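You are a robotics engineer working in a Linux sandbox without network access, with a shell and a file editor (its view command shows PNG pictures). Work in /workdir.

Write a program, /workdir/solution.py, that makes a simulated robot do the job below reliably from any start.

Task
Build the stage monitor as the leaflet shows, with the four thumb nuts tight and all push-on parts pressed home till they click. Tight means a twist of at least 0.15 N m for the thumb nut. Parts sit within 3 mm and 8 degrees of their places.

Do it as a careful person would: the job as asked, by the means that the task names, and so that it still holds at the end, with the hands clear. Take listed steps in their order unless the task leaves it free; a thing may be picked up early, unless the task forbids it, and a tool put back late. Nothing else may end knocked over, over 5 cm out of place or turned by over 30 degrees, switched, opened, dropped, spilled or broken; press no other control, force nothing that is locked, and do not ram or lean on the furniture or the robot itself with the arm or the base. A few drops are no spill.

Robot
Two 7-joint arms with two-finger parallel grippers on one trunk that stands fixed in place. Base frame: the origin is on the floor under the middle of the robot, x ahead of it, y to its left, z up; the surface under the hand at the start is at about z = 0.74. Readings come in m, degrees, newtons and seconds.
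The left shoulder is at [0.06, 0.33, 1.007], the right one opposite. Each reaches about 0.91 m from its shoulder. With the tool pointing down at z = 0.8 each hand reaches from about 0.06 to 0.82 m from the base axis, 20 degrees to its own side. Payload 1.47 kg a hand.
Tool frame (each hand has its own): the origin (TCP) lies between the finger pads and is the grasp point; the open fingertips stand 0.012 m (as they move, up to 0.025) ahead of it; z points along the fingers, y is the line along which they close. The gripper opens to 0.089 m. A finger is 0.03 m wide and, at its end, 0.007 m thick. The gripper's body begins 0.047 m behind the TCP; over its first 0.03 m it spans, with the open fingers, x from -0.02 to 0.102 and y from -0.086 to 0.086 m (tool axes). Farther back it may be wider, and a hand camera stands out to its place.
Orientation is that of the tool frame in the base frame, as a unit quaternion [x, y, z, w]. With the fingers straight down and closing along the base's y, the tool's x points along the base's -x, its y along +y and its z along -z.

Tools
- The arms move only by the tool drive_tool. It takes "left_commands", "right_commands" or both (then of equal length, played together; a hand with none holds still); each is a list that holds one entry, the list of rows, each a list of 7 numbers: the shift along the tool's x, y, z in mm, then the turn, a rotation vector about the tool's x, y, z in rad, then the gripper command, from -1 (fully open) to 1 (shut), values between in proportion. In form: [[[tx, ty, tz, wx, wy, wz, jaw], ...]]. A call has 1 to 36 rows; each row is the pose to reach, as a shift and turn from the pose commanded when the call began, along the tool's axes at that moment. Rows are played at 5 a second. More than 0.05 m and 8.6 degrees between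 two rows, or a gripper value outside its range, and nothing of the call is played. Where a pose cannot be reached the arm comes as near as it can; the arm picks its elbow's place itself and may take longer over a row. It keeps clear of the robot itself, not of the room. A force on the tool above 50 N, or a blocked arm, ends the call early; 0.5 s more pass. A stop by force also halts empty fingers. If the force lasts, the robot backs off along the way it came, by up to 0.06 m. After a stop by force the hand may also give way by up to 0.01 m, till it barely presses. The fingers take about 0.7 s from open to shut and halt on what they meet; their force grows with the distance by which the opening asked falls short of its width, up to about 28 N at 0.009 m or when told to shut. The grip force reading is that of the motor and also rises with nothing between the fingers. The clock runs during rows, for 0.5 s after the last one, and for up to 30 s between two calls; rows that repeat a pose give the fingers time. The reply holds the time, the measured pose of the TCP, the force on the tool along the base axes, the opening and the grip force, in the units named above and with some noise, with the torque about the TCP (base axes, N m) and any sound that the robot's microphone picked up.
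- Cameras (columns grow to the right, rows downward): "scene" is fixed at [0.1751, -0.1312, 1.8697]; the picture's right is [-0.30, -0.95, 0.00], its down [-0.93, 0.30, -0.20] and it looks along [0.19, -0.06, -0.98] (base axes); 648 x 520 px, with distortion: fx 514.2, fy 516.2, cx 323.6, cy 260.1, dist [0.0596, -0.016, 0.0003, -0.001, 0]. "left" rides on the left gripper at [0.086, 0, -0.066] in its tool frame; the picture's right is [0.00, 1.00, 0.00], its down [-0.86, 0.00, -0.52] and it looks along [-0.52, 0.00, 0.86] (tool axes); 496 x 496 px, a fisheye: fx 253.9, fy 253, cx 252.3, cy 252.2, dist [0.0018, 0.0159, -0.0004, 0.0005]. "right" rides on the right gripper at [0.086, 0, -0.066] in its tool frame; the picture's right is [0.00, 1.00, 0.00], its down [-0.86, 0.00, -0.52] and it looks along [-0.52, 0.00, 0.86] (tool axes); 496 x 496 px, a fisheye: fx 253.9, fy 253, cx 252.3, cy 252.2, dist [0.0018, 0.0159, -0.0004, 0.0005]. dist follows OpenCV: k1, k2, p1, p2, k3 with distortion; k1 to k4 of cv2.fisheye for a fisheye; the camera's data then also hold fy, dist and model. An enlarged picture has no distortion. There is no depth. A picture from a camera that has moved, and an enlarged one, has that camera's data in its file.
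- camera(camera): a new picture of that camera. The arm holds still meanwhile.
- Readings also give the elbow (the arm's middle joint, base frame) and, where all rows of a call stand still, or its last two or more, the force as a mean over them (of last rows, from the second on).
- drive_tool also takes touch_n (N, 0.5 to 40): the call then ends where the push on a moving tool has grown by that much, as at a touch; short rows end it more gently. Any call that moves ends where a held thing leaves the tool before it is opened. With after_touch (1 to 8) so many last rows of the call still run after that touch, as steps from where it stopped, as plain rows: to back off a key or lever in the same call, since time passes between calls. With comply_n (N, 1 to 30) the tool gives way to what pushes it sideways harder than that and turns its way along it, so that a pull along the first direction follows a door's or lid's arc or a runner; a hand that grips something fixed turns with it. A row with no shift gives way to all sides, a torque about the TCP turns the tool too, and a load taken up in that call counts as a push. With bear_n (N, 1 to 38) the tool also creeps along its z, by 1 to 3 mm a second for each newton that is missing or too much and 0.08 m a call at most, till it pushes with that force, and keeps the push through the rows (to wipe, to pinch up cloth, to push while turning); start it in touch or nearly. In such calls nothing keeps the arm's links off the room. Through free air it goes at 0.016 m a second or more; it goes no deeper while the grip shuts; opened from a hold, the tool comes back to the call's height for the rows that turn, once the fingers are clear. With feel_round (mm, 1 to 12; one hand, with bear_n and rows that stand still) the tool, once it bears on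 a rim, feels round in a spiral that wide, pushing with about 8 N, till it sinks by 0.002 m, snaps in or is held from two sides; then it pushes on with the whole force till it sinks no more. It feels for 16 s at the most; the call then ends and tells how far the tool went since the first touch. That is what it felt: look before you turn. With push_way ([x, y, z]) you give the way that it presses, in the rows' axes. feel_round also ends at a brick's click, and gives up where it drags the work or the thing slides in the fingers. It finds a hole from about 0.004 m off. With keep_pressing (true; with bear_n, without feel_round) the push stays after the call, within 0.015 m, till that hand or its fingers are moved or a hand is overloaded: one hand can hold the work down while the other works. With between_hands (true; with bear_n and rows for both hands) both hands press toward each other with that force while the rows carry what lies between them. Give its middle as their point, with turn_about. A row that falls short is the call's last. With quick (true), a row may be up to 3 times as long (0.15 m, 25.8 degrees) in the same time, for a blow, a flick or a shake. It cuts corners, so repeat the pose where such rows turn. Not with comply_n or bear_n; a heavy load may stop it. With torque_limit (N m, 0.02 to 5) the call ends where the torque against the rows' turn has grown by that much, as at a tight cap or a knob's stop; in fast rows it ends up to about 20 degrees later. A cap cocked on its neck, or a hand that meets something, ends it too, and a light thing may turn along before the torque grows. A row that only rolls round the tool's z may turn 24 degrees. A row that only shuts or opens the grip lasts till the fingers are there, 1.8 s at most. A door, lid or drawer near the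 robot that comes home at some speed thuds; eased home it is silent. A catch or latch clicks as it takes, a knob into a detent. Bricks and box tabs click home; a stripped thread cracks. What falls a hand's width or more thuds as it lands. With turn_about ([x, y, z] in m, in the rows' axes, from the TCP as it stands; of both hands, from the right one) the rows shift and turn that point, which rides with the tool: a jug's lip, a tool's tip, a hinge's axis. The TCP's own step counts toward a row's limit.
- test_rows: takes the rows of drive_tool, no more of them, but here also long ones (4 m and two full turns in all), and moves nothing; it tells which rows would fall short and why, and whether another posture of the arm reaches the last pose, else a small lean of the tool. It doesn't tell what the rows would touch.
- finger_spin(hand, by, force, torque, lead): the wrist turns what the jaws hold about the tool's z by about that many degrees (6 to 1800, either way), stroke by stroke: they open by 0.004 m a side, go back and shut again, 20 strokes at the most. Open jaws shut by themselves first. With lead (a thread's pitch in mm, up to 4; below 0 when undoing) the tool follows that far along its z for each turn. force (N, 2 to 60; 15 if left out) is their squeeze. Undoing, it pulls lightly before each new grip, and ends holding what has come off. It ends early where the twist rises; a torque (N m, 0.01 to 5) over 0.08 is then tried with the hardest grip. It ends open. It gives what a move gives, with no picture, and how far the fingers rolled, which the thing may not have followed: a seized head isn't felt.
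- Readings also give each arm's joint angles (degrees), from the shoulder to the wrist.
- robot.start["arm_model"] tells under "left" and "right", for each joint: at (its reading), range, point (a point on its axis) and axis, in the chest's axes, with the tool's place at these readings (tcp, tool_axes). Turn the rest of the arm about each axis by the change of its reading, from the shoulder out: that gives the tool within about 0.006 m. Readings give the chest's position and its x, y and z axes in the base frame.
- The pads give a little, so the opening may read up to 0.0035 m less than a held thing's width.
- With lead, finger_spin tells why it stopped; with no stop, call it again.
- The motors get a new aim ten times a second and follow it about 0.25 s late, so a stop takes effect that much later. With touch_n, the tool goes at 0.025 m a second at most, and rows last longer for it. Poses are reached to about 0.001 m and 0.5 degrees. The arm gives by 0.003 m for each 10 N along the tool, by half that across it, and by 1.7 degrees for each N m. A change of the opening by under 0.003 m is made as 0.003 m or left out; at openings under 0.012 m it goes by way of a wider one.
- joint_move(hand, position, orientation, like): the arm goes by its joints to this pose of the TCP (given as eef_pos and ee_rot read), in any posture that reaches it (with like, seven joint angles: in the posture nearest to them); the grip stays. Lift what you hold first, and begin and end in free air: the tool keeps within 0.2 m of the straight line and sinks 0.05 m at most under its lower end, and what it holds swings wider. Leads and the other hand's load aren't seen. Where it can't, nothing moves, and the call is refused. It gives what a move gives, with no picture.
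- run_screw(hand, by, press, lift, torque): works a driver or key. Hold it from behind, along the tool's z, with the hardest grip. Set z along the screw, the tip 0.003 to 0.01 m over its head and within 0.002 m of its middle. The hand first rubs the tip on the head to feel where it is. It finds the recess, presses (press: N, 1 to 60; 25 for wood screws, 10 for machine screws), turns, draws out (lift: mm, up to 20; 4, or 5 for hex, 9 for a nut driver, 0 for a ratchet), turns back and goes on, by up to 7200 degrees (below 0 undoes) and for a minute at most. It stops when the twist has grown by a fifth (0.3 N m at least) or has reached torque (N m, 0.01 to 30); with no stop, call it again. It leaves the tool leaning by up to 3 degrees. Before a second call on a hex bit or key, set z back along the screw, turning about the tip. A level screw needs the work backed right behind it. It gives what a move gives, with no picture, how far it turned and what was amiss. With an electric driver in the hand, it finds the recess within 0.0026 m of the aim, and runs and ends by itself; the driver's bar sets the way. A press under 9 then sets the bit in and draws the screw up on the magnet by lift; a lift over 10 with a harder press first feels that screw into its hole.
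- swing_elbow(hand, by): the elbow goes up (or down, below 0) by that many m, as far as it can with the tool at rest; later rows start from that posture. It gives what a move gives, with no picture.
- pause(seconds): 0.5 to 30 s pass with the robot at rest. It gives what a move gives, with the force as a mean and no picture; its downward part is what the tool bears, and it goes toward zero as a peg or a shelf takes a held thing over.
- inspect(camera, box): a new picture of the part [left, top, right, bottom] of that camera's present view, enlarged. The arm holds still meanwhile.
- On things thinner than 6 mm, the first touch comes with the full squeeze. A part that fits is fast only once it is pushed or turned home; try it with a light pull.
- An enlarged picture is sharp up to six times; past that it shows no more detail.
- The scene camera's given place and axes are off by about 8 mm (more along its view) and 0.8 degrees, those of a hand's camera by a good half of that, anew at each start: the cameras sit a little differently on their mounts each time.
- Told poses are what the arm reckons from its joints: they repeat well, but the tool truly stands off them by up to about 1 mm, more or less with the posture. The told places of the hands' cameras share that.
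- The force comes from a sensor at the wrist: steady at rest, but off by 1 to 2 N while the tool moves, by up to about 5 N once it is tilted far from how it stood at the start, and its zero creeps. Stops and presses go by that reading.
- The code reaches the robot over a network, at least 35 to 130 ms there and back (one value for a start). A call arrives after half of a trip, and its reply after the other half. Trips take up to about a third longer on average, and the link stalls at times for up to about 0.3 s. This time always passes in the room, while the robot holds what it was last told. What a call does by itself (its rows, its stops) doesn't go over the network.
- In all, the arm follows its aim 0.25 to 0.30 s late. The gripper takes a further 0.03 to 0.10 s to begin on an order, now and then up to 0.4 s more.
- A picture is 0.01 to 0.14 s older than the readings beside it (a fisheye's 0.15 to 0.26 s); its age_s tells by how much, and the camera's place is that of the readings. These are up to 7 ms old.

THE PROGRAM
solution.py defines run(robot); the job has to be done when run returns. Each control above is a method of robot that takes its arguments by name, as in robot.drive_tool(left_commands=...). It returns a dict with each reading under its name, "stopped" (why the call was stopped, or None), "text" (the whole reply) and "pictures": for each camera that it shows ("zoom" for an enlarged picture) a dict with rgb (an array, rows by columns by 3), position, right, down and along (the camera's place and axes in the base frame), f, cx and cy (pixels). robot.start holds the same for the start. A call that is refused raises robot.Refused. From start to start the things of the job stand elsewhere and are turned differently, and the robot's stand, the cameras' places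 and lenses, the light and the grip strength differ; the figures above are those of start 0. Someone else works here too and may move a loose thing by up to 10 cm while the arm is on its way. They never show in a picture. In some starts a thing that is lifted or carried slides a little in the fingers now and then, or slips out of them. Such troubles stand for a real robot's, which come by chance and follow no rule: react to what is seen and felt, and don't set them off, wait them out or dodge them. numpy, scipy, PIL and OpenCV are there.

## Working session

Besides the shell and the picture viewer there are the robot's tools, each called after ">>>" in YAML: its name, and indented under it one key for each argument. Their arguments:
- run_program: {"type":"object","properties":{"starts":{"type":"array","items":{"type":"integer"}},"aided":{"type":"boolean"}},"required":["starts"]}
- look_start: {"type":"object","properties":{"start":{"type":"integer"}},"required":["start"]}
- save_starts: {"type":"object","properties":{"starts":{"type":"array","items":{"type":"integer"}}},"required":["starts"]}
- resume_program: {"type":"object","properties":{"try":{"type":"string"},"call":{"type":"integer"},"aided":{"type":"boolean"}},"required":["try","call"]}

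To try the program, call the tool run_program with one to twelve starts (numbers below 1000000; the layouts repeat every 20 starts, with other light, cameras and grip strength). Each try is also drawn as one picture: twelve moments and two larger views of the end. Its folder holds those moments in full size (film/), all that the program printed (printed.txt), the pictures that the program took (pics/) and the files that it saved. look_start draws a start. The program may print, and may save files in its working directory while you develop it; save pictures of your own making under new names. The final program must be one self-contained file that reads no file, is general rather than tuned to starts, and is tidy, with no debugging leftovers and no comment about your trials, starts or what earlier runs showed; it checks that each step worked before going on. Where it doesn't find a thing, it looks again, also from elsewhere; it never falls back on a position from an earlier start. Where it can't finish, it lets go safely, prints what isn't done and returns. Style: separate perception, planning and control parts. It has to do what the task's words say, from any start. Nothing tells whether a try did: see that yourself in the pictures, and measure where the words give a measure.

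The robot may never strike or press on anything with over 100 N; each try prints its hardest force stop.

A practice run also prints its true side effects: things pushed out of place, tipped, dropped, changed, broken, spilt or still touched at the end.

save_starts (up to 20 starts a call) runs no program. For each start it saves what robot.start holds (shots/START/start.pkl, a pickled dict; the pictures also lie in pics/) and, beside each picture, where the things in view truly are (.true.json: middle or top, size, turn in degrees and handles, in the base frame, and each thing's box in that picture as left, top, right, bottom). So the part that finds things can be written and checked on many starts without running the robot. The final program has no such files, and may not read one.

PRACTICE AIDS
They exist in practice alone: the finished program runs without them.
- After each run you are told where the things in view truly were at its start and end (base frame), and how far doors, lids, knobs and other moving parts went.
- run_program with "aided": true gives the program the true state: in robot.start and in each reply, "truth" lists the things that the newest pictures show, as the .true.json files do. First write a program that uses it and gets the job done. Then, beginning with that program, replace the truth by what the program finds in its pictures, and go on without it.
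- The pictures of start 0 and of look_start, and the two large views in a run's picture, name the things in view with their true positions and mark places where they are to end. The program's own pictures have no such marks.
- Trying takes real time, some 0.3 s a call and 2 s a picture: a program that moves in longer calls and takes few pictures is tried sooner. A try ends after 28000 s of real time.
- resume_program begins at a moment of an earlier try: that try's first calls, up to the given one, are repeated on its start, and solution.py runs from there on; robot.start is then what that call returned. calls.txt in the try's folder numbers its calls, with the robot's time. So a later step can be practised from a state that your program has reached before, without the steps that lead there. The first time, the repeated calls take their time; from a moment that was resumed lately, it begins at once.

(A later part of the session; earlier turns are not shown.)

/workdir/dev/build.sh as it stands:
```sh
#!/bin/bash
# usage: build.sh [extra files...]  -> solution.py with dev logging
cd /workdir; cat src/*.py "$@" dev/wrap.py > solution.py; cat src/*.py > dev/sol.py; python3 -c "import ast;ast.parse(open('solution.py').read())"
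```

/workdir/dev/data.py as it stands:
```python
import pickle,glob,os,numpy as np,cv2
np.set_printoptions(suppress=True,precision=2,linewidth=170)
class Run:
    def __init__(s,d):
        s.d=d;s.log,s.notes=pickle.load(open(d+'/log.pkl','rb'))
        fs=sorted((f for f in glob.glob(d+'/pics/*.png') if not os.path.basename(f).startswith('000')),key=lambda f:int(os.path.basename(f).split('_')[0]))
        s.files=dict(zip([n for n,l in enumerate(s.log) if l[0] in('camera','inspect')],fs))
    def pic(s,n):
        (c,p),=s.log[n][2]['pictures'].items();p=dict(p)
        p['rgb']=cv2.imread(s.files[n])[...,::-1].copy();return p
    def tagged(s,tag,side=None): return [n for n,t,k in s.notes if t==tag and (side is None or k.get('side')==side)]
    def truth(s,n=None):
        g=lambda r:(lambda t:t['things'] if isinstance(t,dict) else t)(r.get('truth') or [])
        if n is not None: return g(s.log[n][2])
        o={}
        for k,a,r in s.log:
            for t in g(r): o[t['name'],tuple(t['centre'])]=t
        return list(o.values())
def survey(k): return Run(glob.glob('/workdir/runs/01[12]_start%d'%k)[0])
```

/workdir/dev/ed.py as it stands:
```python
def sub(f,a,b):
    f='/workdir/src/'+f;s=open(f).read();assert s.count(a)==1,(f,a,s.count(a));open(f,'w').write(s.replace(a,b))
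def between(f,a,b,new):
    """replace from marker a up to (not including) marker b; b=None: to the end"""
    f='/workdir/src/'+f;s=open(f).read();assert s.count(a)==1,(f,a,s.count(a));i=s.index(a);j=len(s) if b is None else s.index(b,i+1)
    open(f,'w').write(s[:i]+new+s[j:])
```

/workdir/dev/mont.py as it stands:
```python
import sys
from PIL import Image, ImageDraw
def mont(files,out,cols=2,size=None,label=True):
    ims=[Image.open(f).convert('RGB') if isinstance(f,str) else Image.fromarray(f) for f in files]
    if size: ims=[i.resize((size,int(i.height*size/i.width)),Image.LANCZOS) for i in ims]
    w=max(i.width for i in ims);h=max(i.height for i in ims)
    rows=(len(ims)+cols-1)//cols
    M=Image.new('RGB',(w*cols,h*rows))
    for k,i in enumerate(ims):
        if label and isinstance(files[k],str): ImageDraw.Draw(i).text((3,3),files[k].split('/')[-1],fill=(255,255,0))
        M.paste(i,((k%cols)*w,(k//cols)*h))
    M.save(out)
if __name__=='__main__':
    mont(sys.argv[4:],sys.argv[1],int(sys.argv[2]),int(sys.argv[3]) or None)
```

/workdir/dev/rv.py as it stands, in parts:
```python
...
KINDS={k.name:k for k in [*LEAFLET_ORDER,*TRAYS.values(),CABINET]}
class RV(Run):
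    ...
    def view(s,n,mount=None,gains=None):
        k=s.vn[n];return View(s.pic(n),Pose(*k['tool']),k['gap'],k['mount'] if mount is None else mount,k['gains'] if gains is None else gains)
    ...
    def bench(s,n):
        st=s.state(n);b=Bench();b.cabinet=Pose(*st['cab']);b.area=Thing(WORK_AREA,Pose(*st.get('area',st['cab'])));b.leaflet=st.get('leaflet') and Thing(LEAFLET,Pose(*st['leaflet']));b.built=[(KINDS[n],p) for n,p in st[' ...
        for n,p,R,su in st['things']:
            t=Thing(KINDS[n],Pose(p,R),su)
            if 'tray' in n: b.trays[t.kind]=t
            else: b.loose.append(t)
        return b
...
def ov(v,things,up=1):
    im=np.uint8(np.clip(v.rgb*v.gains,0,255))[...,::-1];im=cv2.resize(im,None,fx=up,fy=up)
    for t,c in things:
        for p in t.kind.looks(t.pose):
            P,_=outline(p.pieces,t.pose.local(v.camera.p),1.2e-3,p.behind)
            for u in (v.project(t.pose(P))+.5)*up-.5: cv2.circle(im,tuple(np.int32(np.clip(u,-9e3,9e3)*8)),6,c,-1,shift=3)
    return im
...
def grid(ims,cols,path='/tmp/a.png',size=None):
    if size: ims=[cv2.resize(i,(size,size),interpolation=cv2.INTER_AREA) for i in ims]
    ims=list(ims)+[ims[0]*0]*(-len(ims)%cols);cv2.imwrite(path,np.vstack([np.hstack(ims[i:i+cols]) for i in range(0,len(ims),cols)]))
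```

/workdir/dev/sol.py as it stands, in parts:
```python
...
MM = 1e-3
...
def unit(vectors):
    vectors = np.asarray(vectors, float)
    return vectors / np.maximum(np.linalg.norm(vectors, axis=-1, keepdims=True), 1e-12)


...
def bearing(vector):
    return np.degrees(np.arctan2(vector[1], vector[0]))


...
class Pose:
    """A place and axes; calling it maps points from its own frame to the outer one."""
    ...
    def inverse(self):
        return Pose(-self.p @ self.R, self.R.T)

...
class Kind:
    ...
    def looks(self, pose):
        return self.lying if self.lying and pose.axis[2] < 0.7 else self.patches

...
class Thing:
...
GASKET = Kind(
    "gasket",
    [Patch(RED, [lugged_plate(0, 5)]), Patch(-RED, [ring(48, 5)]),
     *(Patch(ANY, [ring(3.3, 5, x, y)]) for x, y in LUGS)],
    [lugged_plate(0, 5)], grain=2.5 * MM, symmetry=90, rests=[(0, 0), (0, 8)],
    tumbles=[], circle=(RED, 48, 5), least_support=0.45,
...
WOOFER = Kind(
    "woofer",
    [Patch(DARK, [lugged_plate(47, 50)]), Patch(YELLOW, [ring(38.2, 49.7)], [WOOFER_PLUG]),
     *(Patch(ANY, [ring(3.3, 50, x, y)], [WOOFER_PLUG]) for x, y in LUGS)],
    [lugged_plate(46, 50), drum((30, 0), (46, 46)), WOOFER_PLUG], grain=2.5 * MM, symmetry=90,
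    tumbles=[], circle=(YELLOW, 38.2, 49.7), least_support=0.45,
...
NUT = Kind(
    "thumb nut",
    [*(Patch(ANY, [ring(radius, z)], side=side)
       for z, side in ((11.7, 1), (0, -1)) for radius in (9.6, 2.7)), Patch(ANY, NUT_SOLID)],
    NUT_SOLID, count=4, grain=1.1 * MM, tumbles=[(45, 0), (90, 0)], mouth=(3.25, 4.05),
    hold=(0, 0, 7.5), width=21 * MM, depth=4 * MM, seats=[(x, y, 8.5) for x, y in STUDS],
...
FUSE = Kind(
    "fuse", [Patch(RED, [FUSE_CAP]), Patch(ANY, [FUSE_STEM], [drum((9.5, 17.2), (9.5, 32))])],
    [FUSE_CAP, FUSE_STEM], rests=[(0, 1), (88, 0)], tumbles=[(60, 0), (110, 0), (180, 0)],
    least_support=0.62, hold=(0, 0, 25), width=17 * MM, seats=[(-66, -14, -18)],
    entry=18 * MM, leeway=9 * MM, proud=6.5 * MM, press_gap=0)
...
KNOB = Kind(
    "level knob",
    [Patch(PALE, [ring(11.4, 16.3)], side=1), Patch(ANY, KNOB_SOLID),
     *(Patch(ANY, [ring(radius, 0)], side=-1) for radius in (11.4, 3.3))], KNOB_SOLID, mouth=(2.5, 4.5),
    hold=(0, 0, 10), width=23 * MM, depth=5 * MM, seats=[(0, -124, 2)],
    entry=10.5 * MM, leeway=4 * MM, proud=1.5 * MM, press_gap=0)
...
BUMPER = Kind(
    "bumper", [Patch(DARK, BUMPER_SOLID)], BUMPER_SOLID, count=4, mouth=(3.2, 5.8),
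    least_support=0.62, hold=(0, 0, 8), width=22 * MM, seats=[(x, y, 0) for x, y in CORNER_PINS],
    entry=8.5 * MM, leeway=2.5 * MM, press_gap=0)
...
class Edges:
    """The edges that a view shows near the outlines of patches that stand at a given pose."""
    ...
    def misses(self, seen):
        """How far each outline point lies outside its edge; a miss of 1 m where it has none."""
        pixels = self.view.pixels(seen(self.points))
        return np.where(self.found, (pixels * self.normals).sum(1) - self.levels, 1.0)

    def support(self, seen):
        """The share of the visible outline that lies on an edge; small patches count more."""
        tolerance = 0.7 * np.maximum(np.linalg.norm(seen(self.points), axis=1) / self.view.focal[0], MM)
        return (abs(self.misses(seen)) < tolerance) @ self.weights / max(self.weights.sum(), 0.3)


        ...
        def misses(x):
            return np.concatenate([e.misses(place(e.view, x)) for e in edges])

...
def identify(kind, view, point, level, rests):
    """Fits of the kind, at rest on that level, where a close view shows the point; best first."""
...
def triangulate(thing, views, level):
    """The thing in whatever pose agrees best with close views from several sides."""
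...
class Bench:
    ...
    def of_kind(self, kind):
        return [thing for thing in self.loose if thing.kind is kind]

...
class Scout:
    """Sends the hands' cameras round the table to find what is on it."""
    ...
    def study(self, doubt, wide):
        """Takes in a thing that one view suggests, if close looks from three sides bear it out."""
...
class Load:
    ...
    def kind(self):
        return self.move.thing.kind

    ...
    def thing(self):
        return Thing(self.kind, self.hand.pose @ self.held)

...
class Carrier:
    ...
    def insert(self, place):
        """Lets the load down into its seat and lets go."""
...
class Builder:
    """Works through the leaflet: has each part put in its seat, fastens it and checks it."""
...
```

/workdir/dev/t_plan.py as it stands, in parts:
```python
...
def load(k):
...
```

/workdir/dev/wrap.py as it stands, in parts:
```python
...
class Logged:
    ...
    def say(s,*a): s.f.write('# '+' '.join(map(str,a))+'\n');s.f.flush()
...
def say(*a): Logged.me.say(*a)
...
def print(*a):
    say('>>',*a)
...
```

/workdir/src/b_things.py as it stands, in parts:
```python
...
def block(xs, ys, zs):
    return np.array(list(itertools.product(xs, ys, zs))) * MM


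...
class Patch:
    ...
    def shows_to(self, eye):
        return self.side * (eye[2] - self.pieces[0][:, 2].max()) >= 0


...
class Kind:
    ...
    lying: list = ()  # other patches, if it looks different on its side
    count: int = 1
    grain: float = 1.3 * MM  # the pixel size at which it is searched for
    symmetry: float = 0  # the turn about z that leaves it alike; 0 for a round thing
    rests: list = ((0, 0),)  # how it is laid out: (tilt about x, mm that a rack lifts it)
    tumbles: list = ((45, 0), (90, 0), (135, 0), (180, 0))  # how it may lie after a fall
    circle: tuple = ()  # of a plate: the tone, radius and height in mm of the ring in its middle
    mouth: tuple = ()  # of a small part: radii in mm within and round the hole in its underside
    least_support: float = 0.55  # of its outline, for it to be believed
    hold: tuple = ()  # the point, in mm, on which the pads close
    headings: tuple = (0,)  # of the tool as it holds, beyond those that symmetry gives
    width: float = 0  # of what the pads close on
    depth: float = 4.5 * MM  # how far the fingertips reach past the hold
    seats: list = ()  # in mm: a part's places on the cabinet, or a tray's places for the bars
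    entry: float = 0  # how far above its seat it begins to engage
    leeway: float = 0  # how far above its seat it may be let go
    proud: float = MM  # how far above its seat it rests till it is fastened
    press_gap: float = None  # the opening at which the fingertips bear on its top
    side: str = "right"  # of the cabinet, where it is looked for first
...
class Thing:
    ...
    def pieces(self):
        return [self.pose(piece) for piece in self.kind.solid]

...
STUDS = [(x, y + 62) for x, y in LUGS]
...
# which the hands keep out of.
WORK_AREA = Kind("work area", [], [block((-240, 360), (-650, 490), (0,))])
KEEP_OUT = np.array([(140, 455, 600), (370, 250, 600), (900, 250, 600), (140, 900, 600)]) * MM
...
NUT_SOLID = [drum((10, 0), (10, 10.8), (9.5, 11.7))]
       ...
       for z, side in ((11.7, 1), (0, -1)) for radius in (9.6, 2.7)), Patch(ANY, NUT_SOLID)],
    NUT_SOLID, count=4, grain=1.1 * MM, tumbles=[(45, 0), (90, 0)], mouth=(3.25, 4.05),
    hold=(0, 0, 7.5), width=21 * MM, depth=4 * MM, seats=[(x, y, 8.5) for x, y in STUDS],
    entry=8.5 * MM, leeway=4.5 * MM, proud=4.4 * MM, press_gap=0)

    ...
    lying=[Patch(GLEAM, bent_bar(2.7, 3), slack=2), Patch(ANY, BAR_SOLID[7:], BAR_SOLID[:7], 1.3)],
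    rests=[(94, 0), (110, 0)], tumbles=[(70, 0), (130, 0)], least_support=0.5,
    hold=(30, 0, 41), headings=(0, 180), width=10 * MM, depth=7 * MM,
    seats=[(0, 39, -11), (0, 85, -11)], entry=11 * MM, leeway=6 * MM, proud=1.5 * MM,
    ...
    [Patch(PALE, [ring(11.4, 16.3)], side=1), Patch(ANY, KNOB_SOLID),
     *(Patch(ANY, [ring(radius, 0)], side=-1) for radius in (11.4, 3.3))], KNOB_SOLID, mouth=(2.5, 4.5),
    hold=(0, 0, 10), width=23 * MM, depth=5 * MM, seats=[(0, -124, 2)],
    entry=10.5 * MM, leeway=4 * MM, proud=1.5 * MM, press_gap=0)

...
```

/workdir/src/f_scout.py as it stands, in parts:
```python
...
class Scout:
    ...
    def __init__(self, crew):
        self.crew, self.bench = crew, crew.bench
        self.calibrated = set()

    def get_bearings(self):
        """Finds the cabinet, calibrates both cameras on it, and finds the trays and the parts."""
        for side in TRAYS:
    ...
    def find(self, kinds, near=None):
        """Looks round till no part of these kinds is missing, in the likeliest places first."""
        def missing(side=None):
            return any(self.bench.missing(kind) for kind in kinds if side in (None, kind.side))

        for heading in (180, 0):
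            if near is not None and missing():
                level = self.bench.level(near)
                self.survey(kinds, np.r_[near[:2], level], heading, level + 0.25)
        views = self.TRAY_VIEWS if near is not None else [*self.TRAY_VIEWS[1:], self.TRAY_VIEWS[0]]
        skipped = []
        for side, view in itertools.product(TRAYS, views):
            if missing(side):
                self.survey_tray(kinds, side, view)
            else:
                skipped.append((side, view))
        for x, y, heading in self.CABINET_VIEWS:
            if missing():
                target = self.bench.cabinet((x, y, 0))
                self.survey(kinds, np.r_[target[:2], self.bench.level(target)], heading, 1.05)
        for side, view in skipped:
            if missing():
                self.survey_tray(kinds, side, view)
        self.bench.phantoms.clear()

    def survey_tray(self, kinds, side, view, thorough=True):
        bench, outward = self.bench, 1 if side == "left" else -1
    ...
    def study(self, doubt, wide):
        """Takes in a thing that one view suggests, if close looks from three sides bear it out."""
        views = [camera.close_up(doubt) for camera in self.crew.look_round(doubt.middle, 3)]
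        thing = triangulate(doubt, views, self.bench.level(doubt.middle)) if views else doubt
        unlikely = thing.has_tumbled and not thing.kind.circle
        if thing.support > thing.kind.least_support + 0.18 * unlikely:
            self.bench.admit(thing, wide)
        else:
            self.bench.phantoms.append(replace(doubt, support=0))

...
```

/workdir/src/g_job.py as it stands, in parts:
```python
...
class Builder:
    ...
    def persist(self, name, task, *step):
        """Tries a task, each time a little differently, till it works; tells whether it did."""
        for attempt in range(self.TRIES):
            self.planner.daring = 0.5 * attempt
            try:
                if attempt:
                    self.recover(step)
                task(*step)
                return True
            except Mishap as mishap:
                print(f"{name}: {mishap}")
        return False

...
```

```bash
cd /workdir; dev/build.sh dev/probe.py; cat > /tmp/st2.py <<'E'
from rv import *
import pickle
rows=pickle.load(open('/tmp/studies.pkl','rb'))
rows=[x for x in rows if x['kind'] in('thumb nut','level knob') and x['s']>.6]
def measures(thing,views):
    out=[]
    for v in views:
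        seen=v.camera.inverse()@thing.pose
        e=Edges(v,thing.kind.looks(thing.pose),seen,1.2e-3)
        tol=0.7*np.maximum(np.linalg.norm(seen(e.points),axis=1)/v.focal[0],MM)
        hit=abs(e.misses(seen))<tol;n=unit(e.normals)
        if len(n)<5: out.append((0,0));continue
        ang=np.arctan2(n[:,1],n[:,0])
        worst=min((e.weights*w*hit).sum()/max((e.weights*w).sum(),1e-9) for a in np.arange(0,2*np.pi,np.pi/8) for w in [np.maximum(np.cos(ang-a),0)**2])
        out.append((e.support(seen),worst))
    return np.array(out)
cur=None;ims=[]
for x in sorted(rows,key=lambda x:x['run']):
    if x['run']!=cur: r=RV(x['run']);cur=x['run']
    k=x['k'];K=KINDS[x['kind']];views=[r.view(n) for n in k['views']]
    x['m']=measures(Thing(K,Pose(*k['b'])),views)
for x in sorted(rows,key=lambda x:(x['kind'],-x['m'][:,1].mean())):
    print(x['kind'][:6],x['run'][-7:],x['n'],'s%.2f t%.0f'%(x['s'],x['tilt']),np.int32(x['mid']*1e3),'TRUE' if x['name']==x['kind'] and x['dist']<.01 else '',x['m'][:,0],x['m'][:,1])
E
dev/py /tmp/st2.py | cut -c1-110 | awk 'NR<=42'
```

```text
level  tart104 2096 s0.78 t90 [ 382 -582  756]  [1.   0.98 0.78] [1.   0.94 0.43]
level  start85 1336 s0.88 t138 [ 516 -429  755]  [0.97 0.76 0.9 ] [0.94 0.41 0.75]
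level  tart107 812 s0.81 t90 [ 472 -549  756] TRUE [0.78 0.78 0.88] [0.73 0.42 0.72]
level  start97 656 s0.80 t90 [ 480 -581  756]  [0.78 0.78 0.86] [0.73 0.42 0.72]
level  start97 611 s0.80 t90 [ 482 -584  757]  [0.78 0.78 0.85] [0.73 0.42 0.72]
level  tart107 858 s0.86 t90 [ 475 -551  757] TRUE [0.72 0.93 0.93] [0.42 0.83 0.23]
level  start85 2271 s0.69 t57 [730 164 763]  [0.39 0.58 0.66] [0.13 0.04 0.08]
level  start85 1583 s0.60 t85 [ 264 -780  765]  [0.  0.9 0.9] [0.   0.08 0.05]
level  start85 1792 s0.62 t101 [ 437 -196  851]  [0.25 0.58 0.83] [0.02 0.04 0.05]
thumb  start80 555 s0.84 t92 [ 485 -414  755] TRUE [0.99 0.67 0.83] [0.93 0.42 0.7 ]
thumb  start86 691 s0.80 t77 [ 302 -564  761]  [0.79 0.67 0.89] [0.53 0.58 0.81]
thumb  tart107 718 s0.86 t91 [ 473 -554  754] TRUE [0.84 0.88 0.88] [0.63 0.81 0.45]
thumb  start86 604 s0.72 t86 [ 297 -396  756]  [0.98 0.46 0.77] [0.9  0.23 0.7 ]
thumb  tart104 239 s0.85 t84 [ 381 -617  756] TRUE [0.9  0.73 0.9 ] [0.82 0.65 0.24]
thumb  start86 451 s0.68 t67 [ 298 -414  770]  [0.78 0.6  0.67] [0.65 0.41 0.59]
thumb  start86 463 s0.74 t84 [ 316 -586  761]  [0.37 0.87 0.98] [0.04 0.7  0.9 ]
thumb  start80 813 s0.77 t77 [ 207 -367  752]  [0.62 0.77 0.84] [0.44 0.36 0.79]
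thumb  start80 784 s0.64 t96 [ 215 -469  749]  [0.56 0.46 0.94] [0.42 0.21 0.89]
thumb  start86 954 s0.69 t99 [ 303 -440  752]  [0.81 0.36 0.77] [0.74 0.13 0.65]
thumb  start86 778 s0.73 t92 [ 295 -517  762]  [0.9  0.64 0.69] [0.59 0.51 0.42]
thumb  start86 996 s0.78 t81 [ 301 -354  750]  [0.58 0.85 0.85] [0.5 0.3 0.7]
thumb  start86 901 s0.78 t81 [ 301 -486  762]  [0.72 0.73 0.8 ] [0.13 0.66 0.71]
thumb  start83 557 s0.80 t89 [ 430 -407  754] TRUE [0.86 0.62 0.94] [0.12 0.55 0.8 ]
thumb  start86 930 s0.69 t21 [ 379 -666  757]  [0.63 0.75 0.7 ] [0.4  0.6  0.45]
thumb  start86 664 s0.72 t99 [ 376 -670  767]  [0.49 0.79 0.85] [0.28 0.63 0.55]
thumb  tart104 569 s0.81 t84 [ 381 -618  755] TRUE [0.85 0.71 0.88] [0.67 0.64 0.13]
thumb  start80 426 s0.60 t55 [ 471 -614  756]  [0.69 0.45 0.68] [0.6  0.13 0.58]
thumb  start80 652 s0.66 t95 [ 214 -657  749]  [0.41 0.63 0.89] [0.18 0.45 0.6 ]
thumb  start86 966 s0.67 t83 [ 315 -449  751]  [0.51 0.62 0.92] [0.22 0.21 0.79]
thumb  start80 772 s0.64 t96 [ 215 -500  750]  [0.47 0.54 0.94] [0.3  0.06 0.8 ]
thumb  start80 640 s0.62 t81 [ 213 -480  771]  [0.43 0.44 0.98] [0.13 0.06 0.96]
thumb  start86 652 s0.64 t80 [ 290 -766  756]  [0.54 0.73 0.69] [0.28 0.6  0.21]
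thumb  start97 281 s0.79 t87 [ 457 -519  756] TRUE [0.85 0.67 0.85] [0.47 0.48 0.09]
thumb  start77 1575 s0.71 t70 [740  56 756]  [0.43 0.85 0.79] [0.28 0.36 0.32]
thumb  tart104 1352 s0.62 t100 [ 210 -533  757]  [0.22 0.77 0.9 ] [0.06 0.27 0.6 ]
thumb  tart104 194 s0.64 t99 [ 208 -488  756]  [0.34 0.12 0.9 ] [0.27 0.   0.62]
thumb  tart104 941 s0.67 t85 [ 215 -641  766]  [0.35 0.81 0.89] [0.04 0.24 0.6 ]
thumb  tart104 1539 s0.69 t80 [ 205 -432  756]  [0.39 0.71 0.9 ] [0.31 0.08 0.47]
thumb  tart104 1610 s0.63 t95 [ 215 -635  767]  [0.3  0.74 0.89] [0.03 0.14 0.68]
thumb  tart104 870 s0.61 t99 [ 204 -436  756]  [0.33 0.63 0.86] [0.23 0.03 0.54]
thumb  start77 1538 s0.70 t108 [740  56 757]  [0.4  0.84 0.83] [0.14 0.45 0.2 ]
thumb  tart104 1437 s0.61 t99 [ 202 -138  761]  [0.33 0.6  0.76] [0.28 0.11 0.39]
```

```bash
cd /workdir; cat > /tmp/st3.py <<'E'
from rv import *
r=RV('021_start104');ims=[]
for n,t,k in r.notes:
    if t=='study' and n in(858,1649):
        views=[r.view(v) for v in k['views']]
        tr=[x for x in r.truth(k['views'][-1]) if x['name']=='thumb nut'];print(tr)
        a,b=Thing(NUT,Pose(*k['a'])),Thing(NUT,Pose(*k['b']))
        print(a.middle,a.tilt,k['level'])
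        for v in views:
            f=identify(NUT,v,np.array([.598,-.606,.750]),.74,[(90,0)])
            print([(np.int32(t.middle*1e3),round(t.support,2),round(bearing(t.pose.axis))) for t in f[:3]])
            ims.append(ov(v,[(b,(0,255,0)),(a,(0,0,255))]))
grid(ims,3,size=400)
E
dev/py /tmp/st3.py
```

```text
[{'name': 'thumb nut', 'centre': [0.392, -0.148, 0.854], 'size': [0.021, 0.02, 0.013], 'yaw': -43.0, 'tilt': 0, 'foot_top_z': [0.848, 0.861]}, {'name': 'thumb nut', 'centre': [0.598, -0.606, 0.75], 'size': [0.021, 0.02, 0.013], 'yaw': -56.0, 'tilt': 90, 'foot_top_z': [0.737, 0.763]}, {'name': 'thumb nut', 'centre': [0.482, -0.147, 0.854], 'size': [0.021, 0.02, 0.013], 'yaw': -168.0, 'tilt': 0, 'foot_top_z': [0.848, 0.861]}, {'name': 'thumb nut', 'centre': [0.393, -0.239, 0.854], 'size': [0.021, 0.02, 0.013], 'yaw': -103.0, 'tilt': 0, 'foot_top_z': [0.848, 0.861]}]
[ 0.6  -0.61  0.75] 89.03288786080013 0.74
[(array([ 587, -603,  750], dtype=int32), np.float64(0.7), 166), (array([ 600, -610,  750], dtype=int32), np.float64(0.53), -153), (array([ 600, -609,  750], dtype=int32), np.float64(0.44), 26)]
[(array([ 599, -605,  749], dtype=int32), np.float64(0.64), 126), (array([ 599, -605,  749], dtype=int32), np.float64(0.63), -54), (array([ 599, -609,  749], dtype=int32), np.float64(0.49), 38)]
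[(array([ 599, -608,  750], dtype=int32), np.float64(0.81), 35), (array([ 599, -609,  750], dtype=int32), np.float64(0.79), -146)]
[{'name': 'thumb nut', 'centre': [0.392, -0.148, 0.854], 'size': [0.021, 0.02, 0.013], 'yaw': -43.0, 'tilt': 0, 'foot_top_z': [0.848, 0.861]}, {'name': 'thumb nut', 'centre': [0.598, -0.606, 0.75], 'size': [0.021, 0.02, 0.013], 'yaw': -56.0, 'tilt': 90, 'foot_top_z': [0.737, 0.763]}, {'name': 'thumb nut', 'centre': [0.482, -0.147, 0.854], 'size': [0.021, 0.02, 0.013], 'yaw': -168.0, 'tilt': 0, 'foot_top_z': [0.848, 0.861]}, {'name': 'thumb nut', 'centre': [0.393, -0.239, 0.854], 'size': [0.021, 0.02, 0.013], 'yaw': -103.0, 'tilt': 0, 'foot_top_z': [0.848, 0.861]}]
[ 0.6  -0.61  0.75] 89.5568068823695 0.74
[(array([ 597, -606,  750], dtype=int32), np.float64(0.87), 34), (array([ 600, -609,  750], dtype=int32), np.float64(0.52), 38), (array([ 600, -609,  750], dtype=int32), np.float64(0.47), -140)]
[(array([ 599, -605,  749], dtype=int32), np.float64(0.62), -55), (array([ 599, -605,  749], dtype=int32), np.float64(0.62), 125), (array([ 598, -607,  749], dtype=int32), np.float64(0.61), 37)]
[(array([ 599, -608,  750], dtype=int32), np.float64(0.81), 35), (array([ 599, -609,  750], dtype=int32), np.float64(0.79), -146)]
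```

View /tmp/a.png

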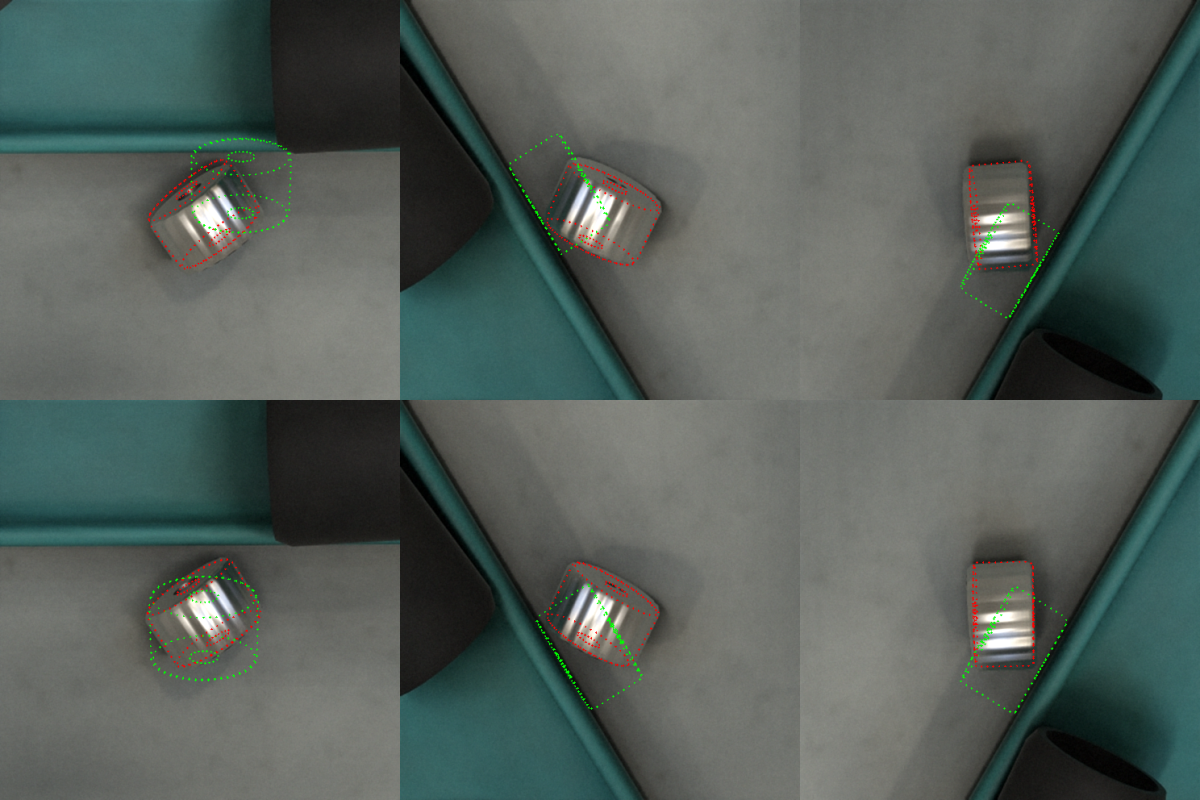

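```bash
cd /workdir; cat > /tmp/e.py <<'E'
from ed import *
sub('b_things.py','''        return self.side * (eye[2] - self.pieces[0][:, 2].max()) >= 0
''','''        heights = self.pieces[0][:, 2]
        grazing = 0 if np.ptp(heights) else 0.3 * np.hypot(*eye[:2])  # edge-on, a face is a mere line
        return not self.side or self.side * (eye[2] - heights.max()) >= grazing
''')
E
dev/py /tmp/e.py; dev/build.sh dev/probe.py; cat > /tmp/st4.py <<'E'
from rv import *
import pickle,sys
rows=pickle.load(open('/tmp/studies.pkl','rb'))
rows=[x for x in rows if x['kind'] in('thumb nut','level knob') and x['s']>.625]
runs=sorted({x['run'] for x in rows})[int(sys.argv[1])::2]
for run in runs:
  r=RV(run)
  for x in rows:
    if x['run']!=run: continue
    k=x['k'];K=KINDS[x['kind']];views=[r.view(n) for n in k['views']]
    t=triangulate(Thing(K,Pose(*k['a'])),views,k['level'])
    tr=[y for v in k['views'] for m in (v,v-1) for y in r.truth(m) if y['name']==K.name]
    d=min([np.linalg.norm(np.array(y['centre'])-t.middle) for y in tr],default=9)
    print(x['kind'][:6],'s%.2f t%.0f'%(t.support,t.tilt),np.int32(t.middle*1e3),'TRUE' if d<.006 else '',x['run'][-7:],x['n'],'was %.2f t%.0f'%(x['s'],x['tilt']),flush=True)
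E
(dev/py /tmp/st4.py 0 > /tmp/o0 & dev/py /tmp/st4.py 1 > /tmp/o1; wait); cat /tmp/o0 /tmp/o1 | sort -k1,1 -k2,2r | head -50
```

```text
level  s1.00 t90 [ 382 -582  757]  tart104 2096 was 0.78 t90
level  s0.98 t89 [ 480 -582  757]  start97 656 was 0.80 t90
level  s0.98 t90 [ 482 -584  757]  start97 611 was 0.80 t90
level  s0.98 t91 [ 472 -549  757] TRUE tart107 812 was 0.81 t90
level  s0.89 t138 [ 516 -429  755]  start85 1336 was 0.88 t138
level  s0.86 t90 [ 475 -551  757] TRUE tart107 858 was 0.86 t90
level  s0.55 t57 [730 165 763]  start85 2271 was 0.69 t57
thumb  s0.89 t91 [ 473 -554  755] TRUE tart107 718 was 0.86 t91
thumb  s0.83 t85 [ 381 -617  756] TRUE tart104 239 was 0.85 t84
thumb  s0.82 t87 [ 485 -414  755] TRUE start80 555 was 0.84 t92
thumb  s0.80 t96 [ 380 -618  755] TRUE tart104 569 was 0.81 t84
thumb  s0.79 t100 [ 301 -485  762]  start86 901 was 0.78 t81
thumb  s0.79 t77 [ 302 -564  760]  start86 691 was 0.80 t77
thumb  s0.79 t93 [ 457 -519  756] TRUE start97 281 was 0.79 t87
thumb  s0.78 t81 [ 315 -588  751]  start86 463 was 0.74 t84
thumb  s0.77 t103 [841  69 755]  start77 1542 was 0.85 t109
thumb  s0.74 t101 [ 300 -463  769]  start86 966 was 0.67 t83
thumb  s0.74 t80 [ 300 -513  756]  start86 778 was 0.73 t92
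thumb  s0.73 t87 [ 430 -407  756] TRUE start83 557 was 0.80 t89
thumb  s0.73 t99 [ 302 -438  756]  start86 954 was 0.69 t99
thumb  s0.72 t81 [ 297 -396  757]  start86 604 was 0.72 t86
thumb  s0.71 t60 [777  46 755]  start77 1476 was 0.80 t60
thumb  s0.70 t80 [ 303 -413  751]  start86 451 was 0.68 t67
thumb  s0.68 t19 [ 379 -667  756]  start86 930 was 0.69 t21
thumb  s0.68 t63 [ 298 -369  763]  start86 996 was 0.78 t81
thumb  s0.67 t57 [774  72 761]  start77 1517 was 0.72 t56
thumb  s0.66 t62 [ 212 -476  759]  start80 784 was 0.64 t96
thumb  s0.64 t18 [ 379 -666  756]  start86 864 was 0.70 t98
thumb  s0.64 t64 [ 210 -509  756]  start80 772 was 0.64 t96
thumb  s0.63 t107 [740  56 757]  start77 1538 was 0.70 t108
thumb  s0.63 t82 [ 215 -366  756]  start80 813 was 0.77 t77
thumb  s0.63 t92 [ 598 -606  750] TRUE tart104 1649 was 0.63 t81
thumb  s0.62 t42 [ 200 -660  755]  start80 652 was 0.66 t95
thumb  s0.61 t4 [ 591 -602  756]  tart104 858 was 0.64 t99
thumb  s0.60 t103 [ 215 -553  770]  tart104 1622 was 0.63 t85
thumb  s0.60 t99 [ 213 -441  764]  tart104 206 was 0.63 t81
thumb  s0.59 t53 [782  41 762]  start77 2446 was 0.72 t60
thumb  s0.59 t76 [ 214 -458  771]  tart104 1340 was 0.64 t85
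thumb  s0.57 t88 [ 215 -635  768]  tart104 1610 was 0.63 t95
thumb  s0.57 t95 [ 215 -641  764]  tart104 941 was 0.67 t85
thumb  s0.57 t97 [ 214 -650  763]  tart104 527 was 0.64 t100
thumb  s0.56 t39 [ 378 -676  754]  start86 664 was 0.72 t99
thumb  s0.56 t6 [ 310 -757  751]  start86 652 was 0.64 t80
thumb  s0.56 t74 [ 212 -555  751]  tart104 953 was 0.64 t85
thumb  s0.56 t86 [ 214 -440  751]  tart104 359 was 0.66 t94
thumb  s0.55 t18 [739  55 747]  start77 1575 was 0.71 t70
thumb  s0.55 t60 [779  72 756]  start77 1505 was 0.66 t60
thumb  s0.55 t7 [737  55 751]  start77 1563 was 0.71 t69
thumb  s0.55 t77 [ 385 -195  848]  tart104 1974 was 0.68 t79
thumb  s0.55 t77 [ 385 -195  849]  tart104 2036 was 0.68 t79
```

```bash
cd /workdir; cat > /tmp/st5.py <<'E'
from rv import *
import glob
for d in sorted(glob.glob('/workdir/runs/0[12][019]_start*')):
    if d.split('/')[-1][:3] not in('019','020','021'): continue
    r=RV(d);st=[k for m,t,k in r.notes if t=='state']
    if not st: continue
    st=st[min(len(st)-1,30)];L=st.get('leaflet')
    tr=[t for t in r.truth() if 'leaf' in t['name']][:1]
    print(d[-12:],np.int32(st['cab'][0]*1e3),L and (np.int32(L[0]*1e3),round(bearing(L[1][:,0]))),[(t['centre'],t['size'],t['yaw']) for t in tr])
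E
dev/py /tmp/st5.py
```

```text
/019_start60 [ 440 -200  839] (array([ 693, -306,  740], dtype=int32), -7) []
/019_start62 [ 438 -208  839] (array([ 641, -221,  740], dtype=int32), -3) []
/019_start63 [ 484 -206  840] (array([ 718, -285,  740], dtype=int32), 8) []
/019_start64 [ 422 -259  840] (array([ 690, -252,  740], dtype=int32), -10) []
/019_start68 [ 436 -170  839] (array([ 659, -164,  740], dtype=int32), -4) []
/019_start69 [ 539 -199  839] (array([ 778, -255,  740], dtype=int32), 5) []
/019_start71 [ 438 -156  839] (array([ 678, -208,  740], dtype=int32), -13) []
/019_start72 [ 437 -206  840] (array([ 667, -236,  740], dtype=int32), 12) []
/019_start73 [ 441 -303  840] (array([ 687, -435,  740], dtype=int32), 12) []
/019_start74 [ 441 -203  839] (array([ 694, -262,  740], dtype=int32), 6) []
/019_start75 [ 439 -303  840] (array([ 693, -310,  740], dtype=int32), -16) []
/019_start78 [ 485 -250  839] (array([ 742, -296,  740], dtype=int32), -12) []
/020_start76 [ 440 -204  839] (array([ 703, -186,  740], dtype=int32), 8) []
/020_start77 [ 538 -253  840] (array([ 778, -383,  740], dtype=int32), 12) []
/020_start79 [ 490 -204  840] (array([ 759, -238,  740], dtype=int32), 0) []
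/020_start80 [ 439 -205  839] (array([ 685, -310,  740], dtype=int32), -6) []
/020_start81 [ 538 -205  839] (array([ 770, -291,  740], dtype=int32), -9) []
/020_start83 [ 487 -203  839] (array([ 722, -287,  740], dtype=int32), 8) []
/020_start85 [ 488 -254  839] (array([ 750, -266,  740], dtype=int32), 10) []
/020_start86 [ 535 -257  839] (array([ 789, -222,  740], dtype=int32), 4) []
/020_start87 [ 539 -306  840] (array([ 795, -303,  740], dtype=int32), -10) []
/020_start88 [ 437 -149  839] (array([ 671, -164,  740], dtype=int32), -4) []
/020_start90 [ 489 -205  839] (array([ 729, -223,  740], dtype=int32), -14) []
/020_start91 [ 438 -153  840] (array([ 674, -210,  740], dtype=int32), -12) []
021_start100 [ 440 -205  839] (array([ 692, -311,  740], dtype=int32), -6) []
021_start101 [ 540 -205  839] (array([ 757, -283,  740], dtype=int32), -9) []
021_start102 [ 439 -203  839] (array([ 649, -224,  740], dtype=int32), -4) []
021_start103 [ 490 -204  839] (array([ 718, -292,  740], dtype=int32), 9) []
021_start104 [ 436 -256  839] (array([ 695, -259,  740], dtype=int32), -9) []
021_start105 [ 490 -255  839] (array([ 749, -270,  740], dtype=int32), 10) []
021_start106 [ 540 -254  839] (array([ 794, -217,  740], dtype=int32), 4) []
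021_start107 [ 531 -302  839] (array([ 798, -302,  740], dtype=int32), -10) []
021_start108 [ 440 -155  839] (array([ 662, -166,  740], dtype=int32), -4) []
/021_start96 [ 439 -206  839] (array([ 702, -188,  740], dtype=int32), 7) []
/021_start97 [ 536 -256  839] (array([ 782, -386,  740], dtype=int32), 12) []
/021_start99 [ 489 -204  839] (array([ 750, -224,  740], dtype=int32), -1) []
```

```bash
cd /workdir; cat > /tmp/e.py <<'E'
from ed import *
sub('b_things.py','''    least_support: float = 0.55  # of its outline, for it to be believed
''','''    least_support: float = 0.55  # of its outline, for it to be believed
    shiny: bool = False  # without a colour of its own, so that other edges can pass for it
''')
sub('b_things.py','''    NUT_SOLID, count=4, grain=1.1 * MM, tumbles=[(45, 0), (90, 0)], mouth=(3.25, 4.05),
    hold=(0, 0, 7.5), width=21 * MM, depth=4 * MM, seats=[(x, y, 8.5) for x, y in STUDS],
''','''    NUT_SOLID, count=4, grain=1.1 * MM, tumbles=[(45, 0), (90, 0)], mouth=(3.25, 4.05), shiny=True,
    hold=(0, 0, 7.5), width=21 * MM, depth=4 * MM, seats=[(x, y, 8.5) for x, y in STUDS],
''')
sub('b_things.py','''tumbles=[(70, 0), (130, 0)], least_support=0.5,
''','''tumbles=[(70, 0), (130, 0)], least_support=0.5, shiny=True,
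''')
sub('b_things.py','''for radius in (11.4, 3.3))], KNOB_SOLID, mouth=(2.5, 4.5),
    hold=''','''for radius in (11.4, 3.3))],
    KNOB_SOLID, mouth=(2.5, 4.5), shiny=True,
    hold=''')
sub('b_things.py','block((-240, 360), (-650, 490)','block((-208, 360), (-650, 490)')
sub('f_scout.py','''        self.calibrated = set()

''','''        self.calibrated = set()
        self.vain_rounds = 0  # how often in a row it has looked everywhere without success

''')
sub('f_scout.py','''        self.bench.phantoms.clear()
''','''        self.bench.phantoms.clear()
        self.vain_rounds = self.vain_rounds + 1 if missing() else 0
''')
sub('f_scout.py','''        unlikely = thing.has_tumbled and not thing.kind.circle
        if thing.support > thing.kind.least_support + 0.18 * unlikely:
''','''        caution = max(0.15 - 0.08 * self.vain_rounds, 0) if thing.has_tumbled and thing.kind.shiny else 0
        if thing.support > thing.kind.least_support + caution:
''')
sub('g_job.py','''            except Mishap as mishap:
                print(f"{name}: {mishap}")
''','''            except (Mishap, ValueError, cv2.error) as mishap:  # a picture may also upset a fit
                print(f"{name}: {mishap}")
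''')
E
dev/py /tmp/e.py; cat dev/probe.py | cut -c1-220
```

```text
# ---------------------------------------------------------------- dev probes
import base64 as _b64
def _f(v,n=1): return '['+' '.join('%.*f'%(n,x) for x in v)+']'
def _pp(P): return (P.p.copy(),P.R.copy())
def _wrap(owner,name,after=None,before=None):
    f=owner[name] if isinstance(owner,dict) else getattr(owner,name)
    def g(*a,**k):
        if before: before(*a,**k)
        t=_tm.process_time();r=f(*a,**k);_wrap.dt=_tm.process_time()-t
        if after: after(r,*a,**k)
        return r
    if isinstance(owner,dict): owner[name]=g
    else: setattr(owner,name,g)
def _viewinit(r,v,picture,tool,gap,mount,gains):
    v.n=Logged.me.n;note('view',tool=_pp(tool),gap=gap,mount=np.array(mount),gains=np.array(gains))
_wrap(View,'__init__',_viewinit)
_last=[]
def _adj(r,thing,views,pivot,spread,reach):
    import sys
    k=2
    while sys._getframe(k).f_code.co_name in('refine','<listcomp>','<genexpr>','best','g'): k+=1
    who=sys._getframe(k).f_code.co_name
    if who!='triangulate': note('adjust',who=who,kind=thing.kind.name,views=[v.n for v in views],a=_pp(thing.pose),b=_pp(r.pose),pivot=_pp(pivot),spread=spread,reach=reach,support=r.support)
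    _last.append(r)
    if who in('identify','check','search_racks','triangulate','shows_seated','find_tray'): return
    x=pivot.inverse()@r.pose@thing.pose.inverse()@pivot
    say(who,thing.kind.name,[v.n for v in views],'s%.2f'%r.support,_f(x.p*1e3),_f(Rotation.from_matrix(x.R).as_rotvec(degrees=True)),'at',_f(r.middle*1e3),'t%.0f'%r.tilt)
_wrap(globals(),'adjust',_adj)
def _seated(r,b,c,kind,place):
    off=lambda t:b.seat(place).local(t.middle)-kind.middle
    t=max(_last,key=lambda t:t.support-np.hypot(*off(t)[:2])/.02);say('seated',kind.name,Logged.me.n,r,'s%.2f'%t.support,_f(off(t)*1e3),'t%.1f'%t.tilt)
_wrap(Bench,'shows_seated',_seated,lambda *a:_last.clear())
_td=lambda t:'%s %s t%.0f s%.2f'%(t.kind.name,_f(t.middle*1e3,0),t.tilt,t.support)
def _tri(r,t,views,level):
    say('study',_td(t),[v.n for v in views],'->',_td(r),'%.1fs'%_wrap.dt);note('study',kind=t.kind.name,a=_pp(t.pose),b=_pp(r.pose),views=[v.n for v in views],level=level,support=r.support)
_wrap(globals(),'triangulate',_tri)
_wrap(Bench,'admit',before=lambda b,t,v:b.built and say('admit',_td(t)))
_wrap(globals(),'calibrate',lambda r,*a:say('calib',_f(r[0][:3]*1e3),_f(np.degrees(r[0][3:]),2),_f(r[1].p*1e3),'%.2f'%r[1].heading,_f(r[2],2)))
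_wrap(globals(),'find_leaflet',lambda r,*a:say('board',r and (_f(r.pose.p,3),round(r.pose.heading))))
_wrap(Scout,'search',lambda r,s,kinds,c,centre,thorough:say('search',_f(centre,2),'%.0fs'%_wrap.dt,'missing',[k.name for k in SEARCH_ORDER if s.bench.missing(k)],'weak',[_td(t) for t in s.bench.loose if t.support<.65]))
def _desc(m):
    return '%s %s t%.0f c%.1f(g%.1f p%.1f u%.1f) gap%.0f h%.0f/%.0f t%.0f/%.0f lift%.1f'%(m.pick.side[0],_f(m.thing.middle*1e3,0),m.thing.tilt,m.cost,m.grip.cost,m.pick.cost,m.put.cost,m.grip.gap*1e3,m.pick.tool.heading,
_wrap(Carrier,'pick',before=lambda s,m:say('PICK',_desc(m)))
_wrap(Carrier,'set_down',before=lambda s,p,j:say('SETDOWN',_f(p.p*1e3)))
def _state(s):
    b=s.bench
    return dict(cab=_pp(b.cabinet),area=_pp(b.area.pose),things=[(t.kind.name,*_pp(t.pose),t.support) for t in [*b.trays.values(),*b.loose]],leaflet=b.leaflet and _pp(b.leaflet.pose),built=[(k.name,p) for k,p in b.built]
      hands={n:(h.camera.mount,h.camera.gains,h.jaw,h.parked) for n,h in s.crew.hands.items()})
def _fit(s,kind,place): say('====',kind.name,place,'call',Logged.me.n,'t %.0f'%Logged.me.t);note('state',**_state(s));Logged.me.save(False)
_wrap(Builder,'fit',before=_fit)
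_wrap(Builder,'gauge',lambda r,s,h,home:say('gauge %.1f'%(r*1e3),'clicks',s.crew.clicks-s.clicks_before))
def _feel(r,h,goal,force,step=0): 
    if r or force<8: say('   feel',force,'short %.1f'%((h.pose.p[2]-goal.p[2])*1e3),'side',_f((h.pose.p-goal.p)[:2]*1e3),'T' if r else '')
_wrap(Hand,'feel',_feel)
def _letgo(c):
    say('LETGO',_td(c.load.thing),'above aim %.1f'%((c.load.thing.pose.p[2]-c.load.move.aim.p[2])*1e3))
_wrap(Carrier,'let_go',before=_letgo)
RESUME=None
def _restore(scout):
    st=_pk.loads(_b64.b64decode(RESUME));b=scout.bench;K={k.name:k for k in [*LEAFLET_ORDER,*TRAYS.values()]}
    b.cabinet=Pose(*st['cab']);b.area=Thing(WORK_AREA,Pose(*st['area']));b.leaflet=st['leaflet'] and Thing(LEAFLET,Pose(*st['leaflet']));b.built=[(K[n],p) for n,p in st['built']]
    for n,p,R,s in st['things']:
        t=Thing(K[n],Pose(p,R),s)
        if 'tray' in n: b.trays[t.kind]=t
        else: b.loose.append(t)
    for n,(m,g,j,p) in st['hands'].items():
        h=scout.crew.hands[n];h.camera.mount,h.camera.gains,h.jaw,h.parked=m,g,j,p
    scout.calibrated=set(TRAYS);done=list(b.built)
    f=Builder.fit
    Builder.fit=lambda s,k,p:None if (k,p) in done else f(s,k,p)
_gb=Scout.get_bearings
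Scout.get_bearings=lambda s:_restore(s) if RESUME else _gb(s)
```

```bash
cd /workdir; cat >> dev/probe.py <<'E'
def _traced(f):
    def g(*a):
        try: return f(*a)
        except Mishap: raise
        except Exception:
            import traceback;say('BUG',traceback.format_exc()[-900:]);raise
    return g
_persist0=Builder.persist
Builder.persist=lambda s,name,task,*step:_persist0(s,name,_traced(task),*step)
E
cat > /tmp/x.py <<'E'
Builder.TRIES=7;WALL=4600;DROP_P={'gasket':.7,'woofer':.7,'thumb nut':.4,'bumper':.7,'fuse':.7,'level knob':.3}
PLAN=[GASKET,WOOFER,BUMPER,FUSE,NUT,KNOB]
E
dev/build.sh dev/probe.py dev/drop.py dev/spoil.py /tmp/x.py; python3 -c "import sys;sys.path.insert(0,'.');import solution"; cat > /tmp/t1.py <<'E'
from rv import *
r=RV('021_start104');n=1649;b=r.bench(n)
k=[k for m,t,k in r.notes if t=='study' and m==n][0];views=[r.view(v) for v in k['views']]
class C:
    def __init__(s,v): s.v=v
    def close_up(s,t): return s.v
class Cr:
    bench=b
    def look_round(s,t,c): return [C(v) for v in views]
s=Scout(Cr());b.loose=[t for t in b.loose if t.kind is not NUT]
for v in(0,1,2):
    s.vain_rounds=v;s.study(Thing(NUT,Pose(*k['a'])),views[0]);print(v,b.missing(NUT),[(t.middle,t.tilt) for t in b.of_kind(NUT)])
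E
dev/py /tmp/t1.py
```

```text
0 1 []
1 0 [(array([ 0.6 , -0.61,  0.75]), np.float64(92.16387151459617))]
2 0 [(array([ 0.6 , -0.61,  0.75]), np.float64(92.16387151459617))]
```

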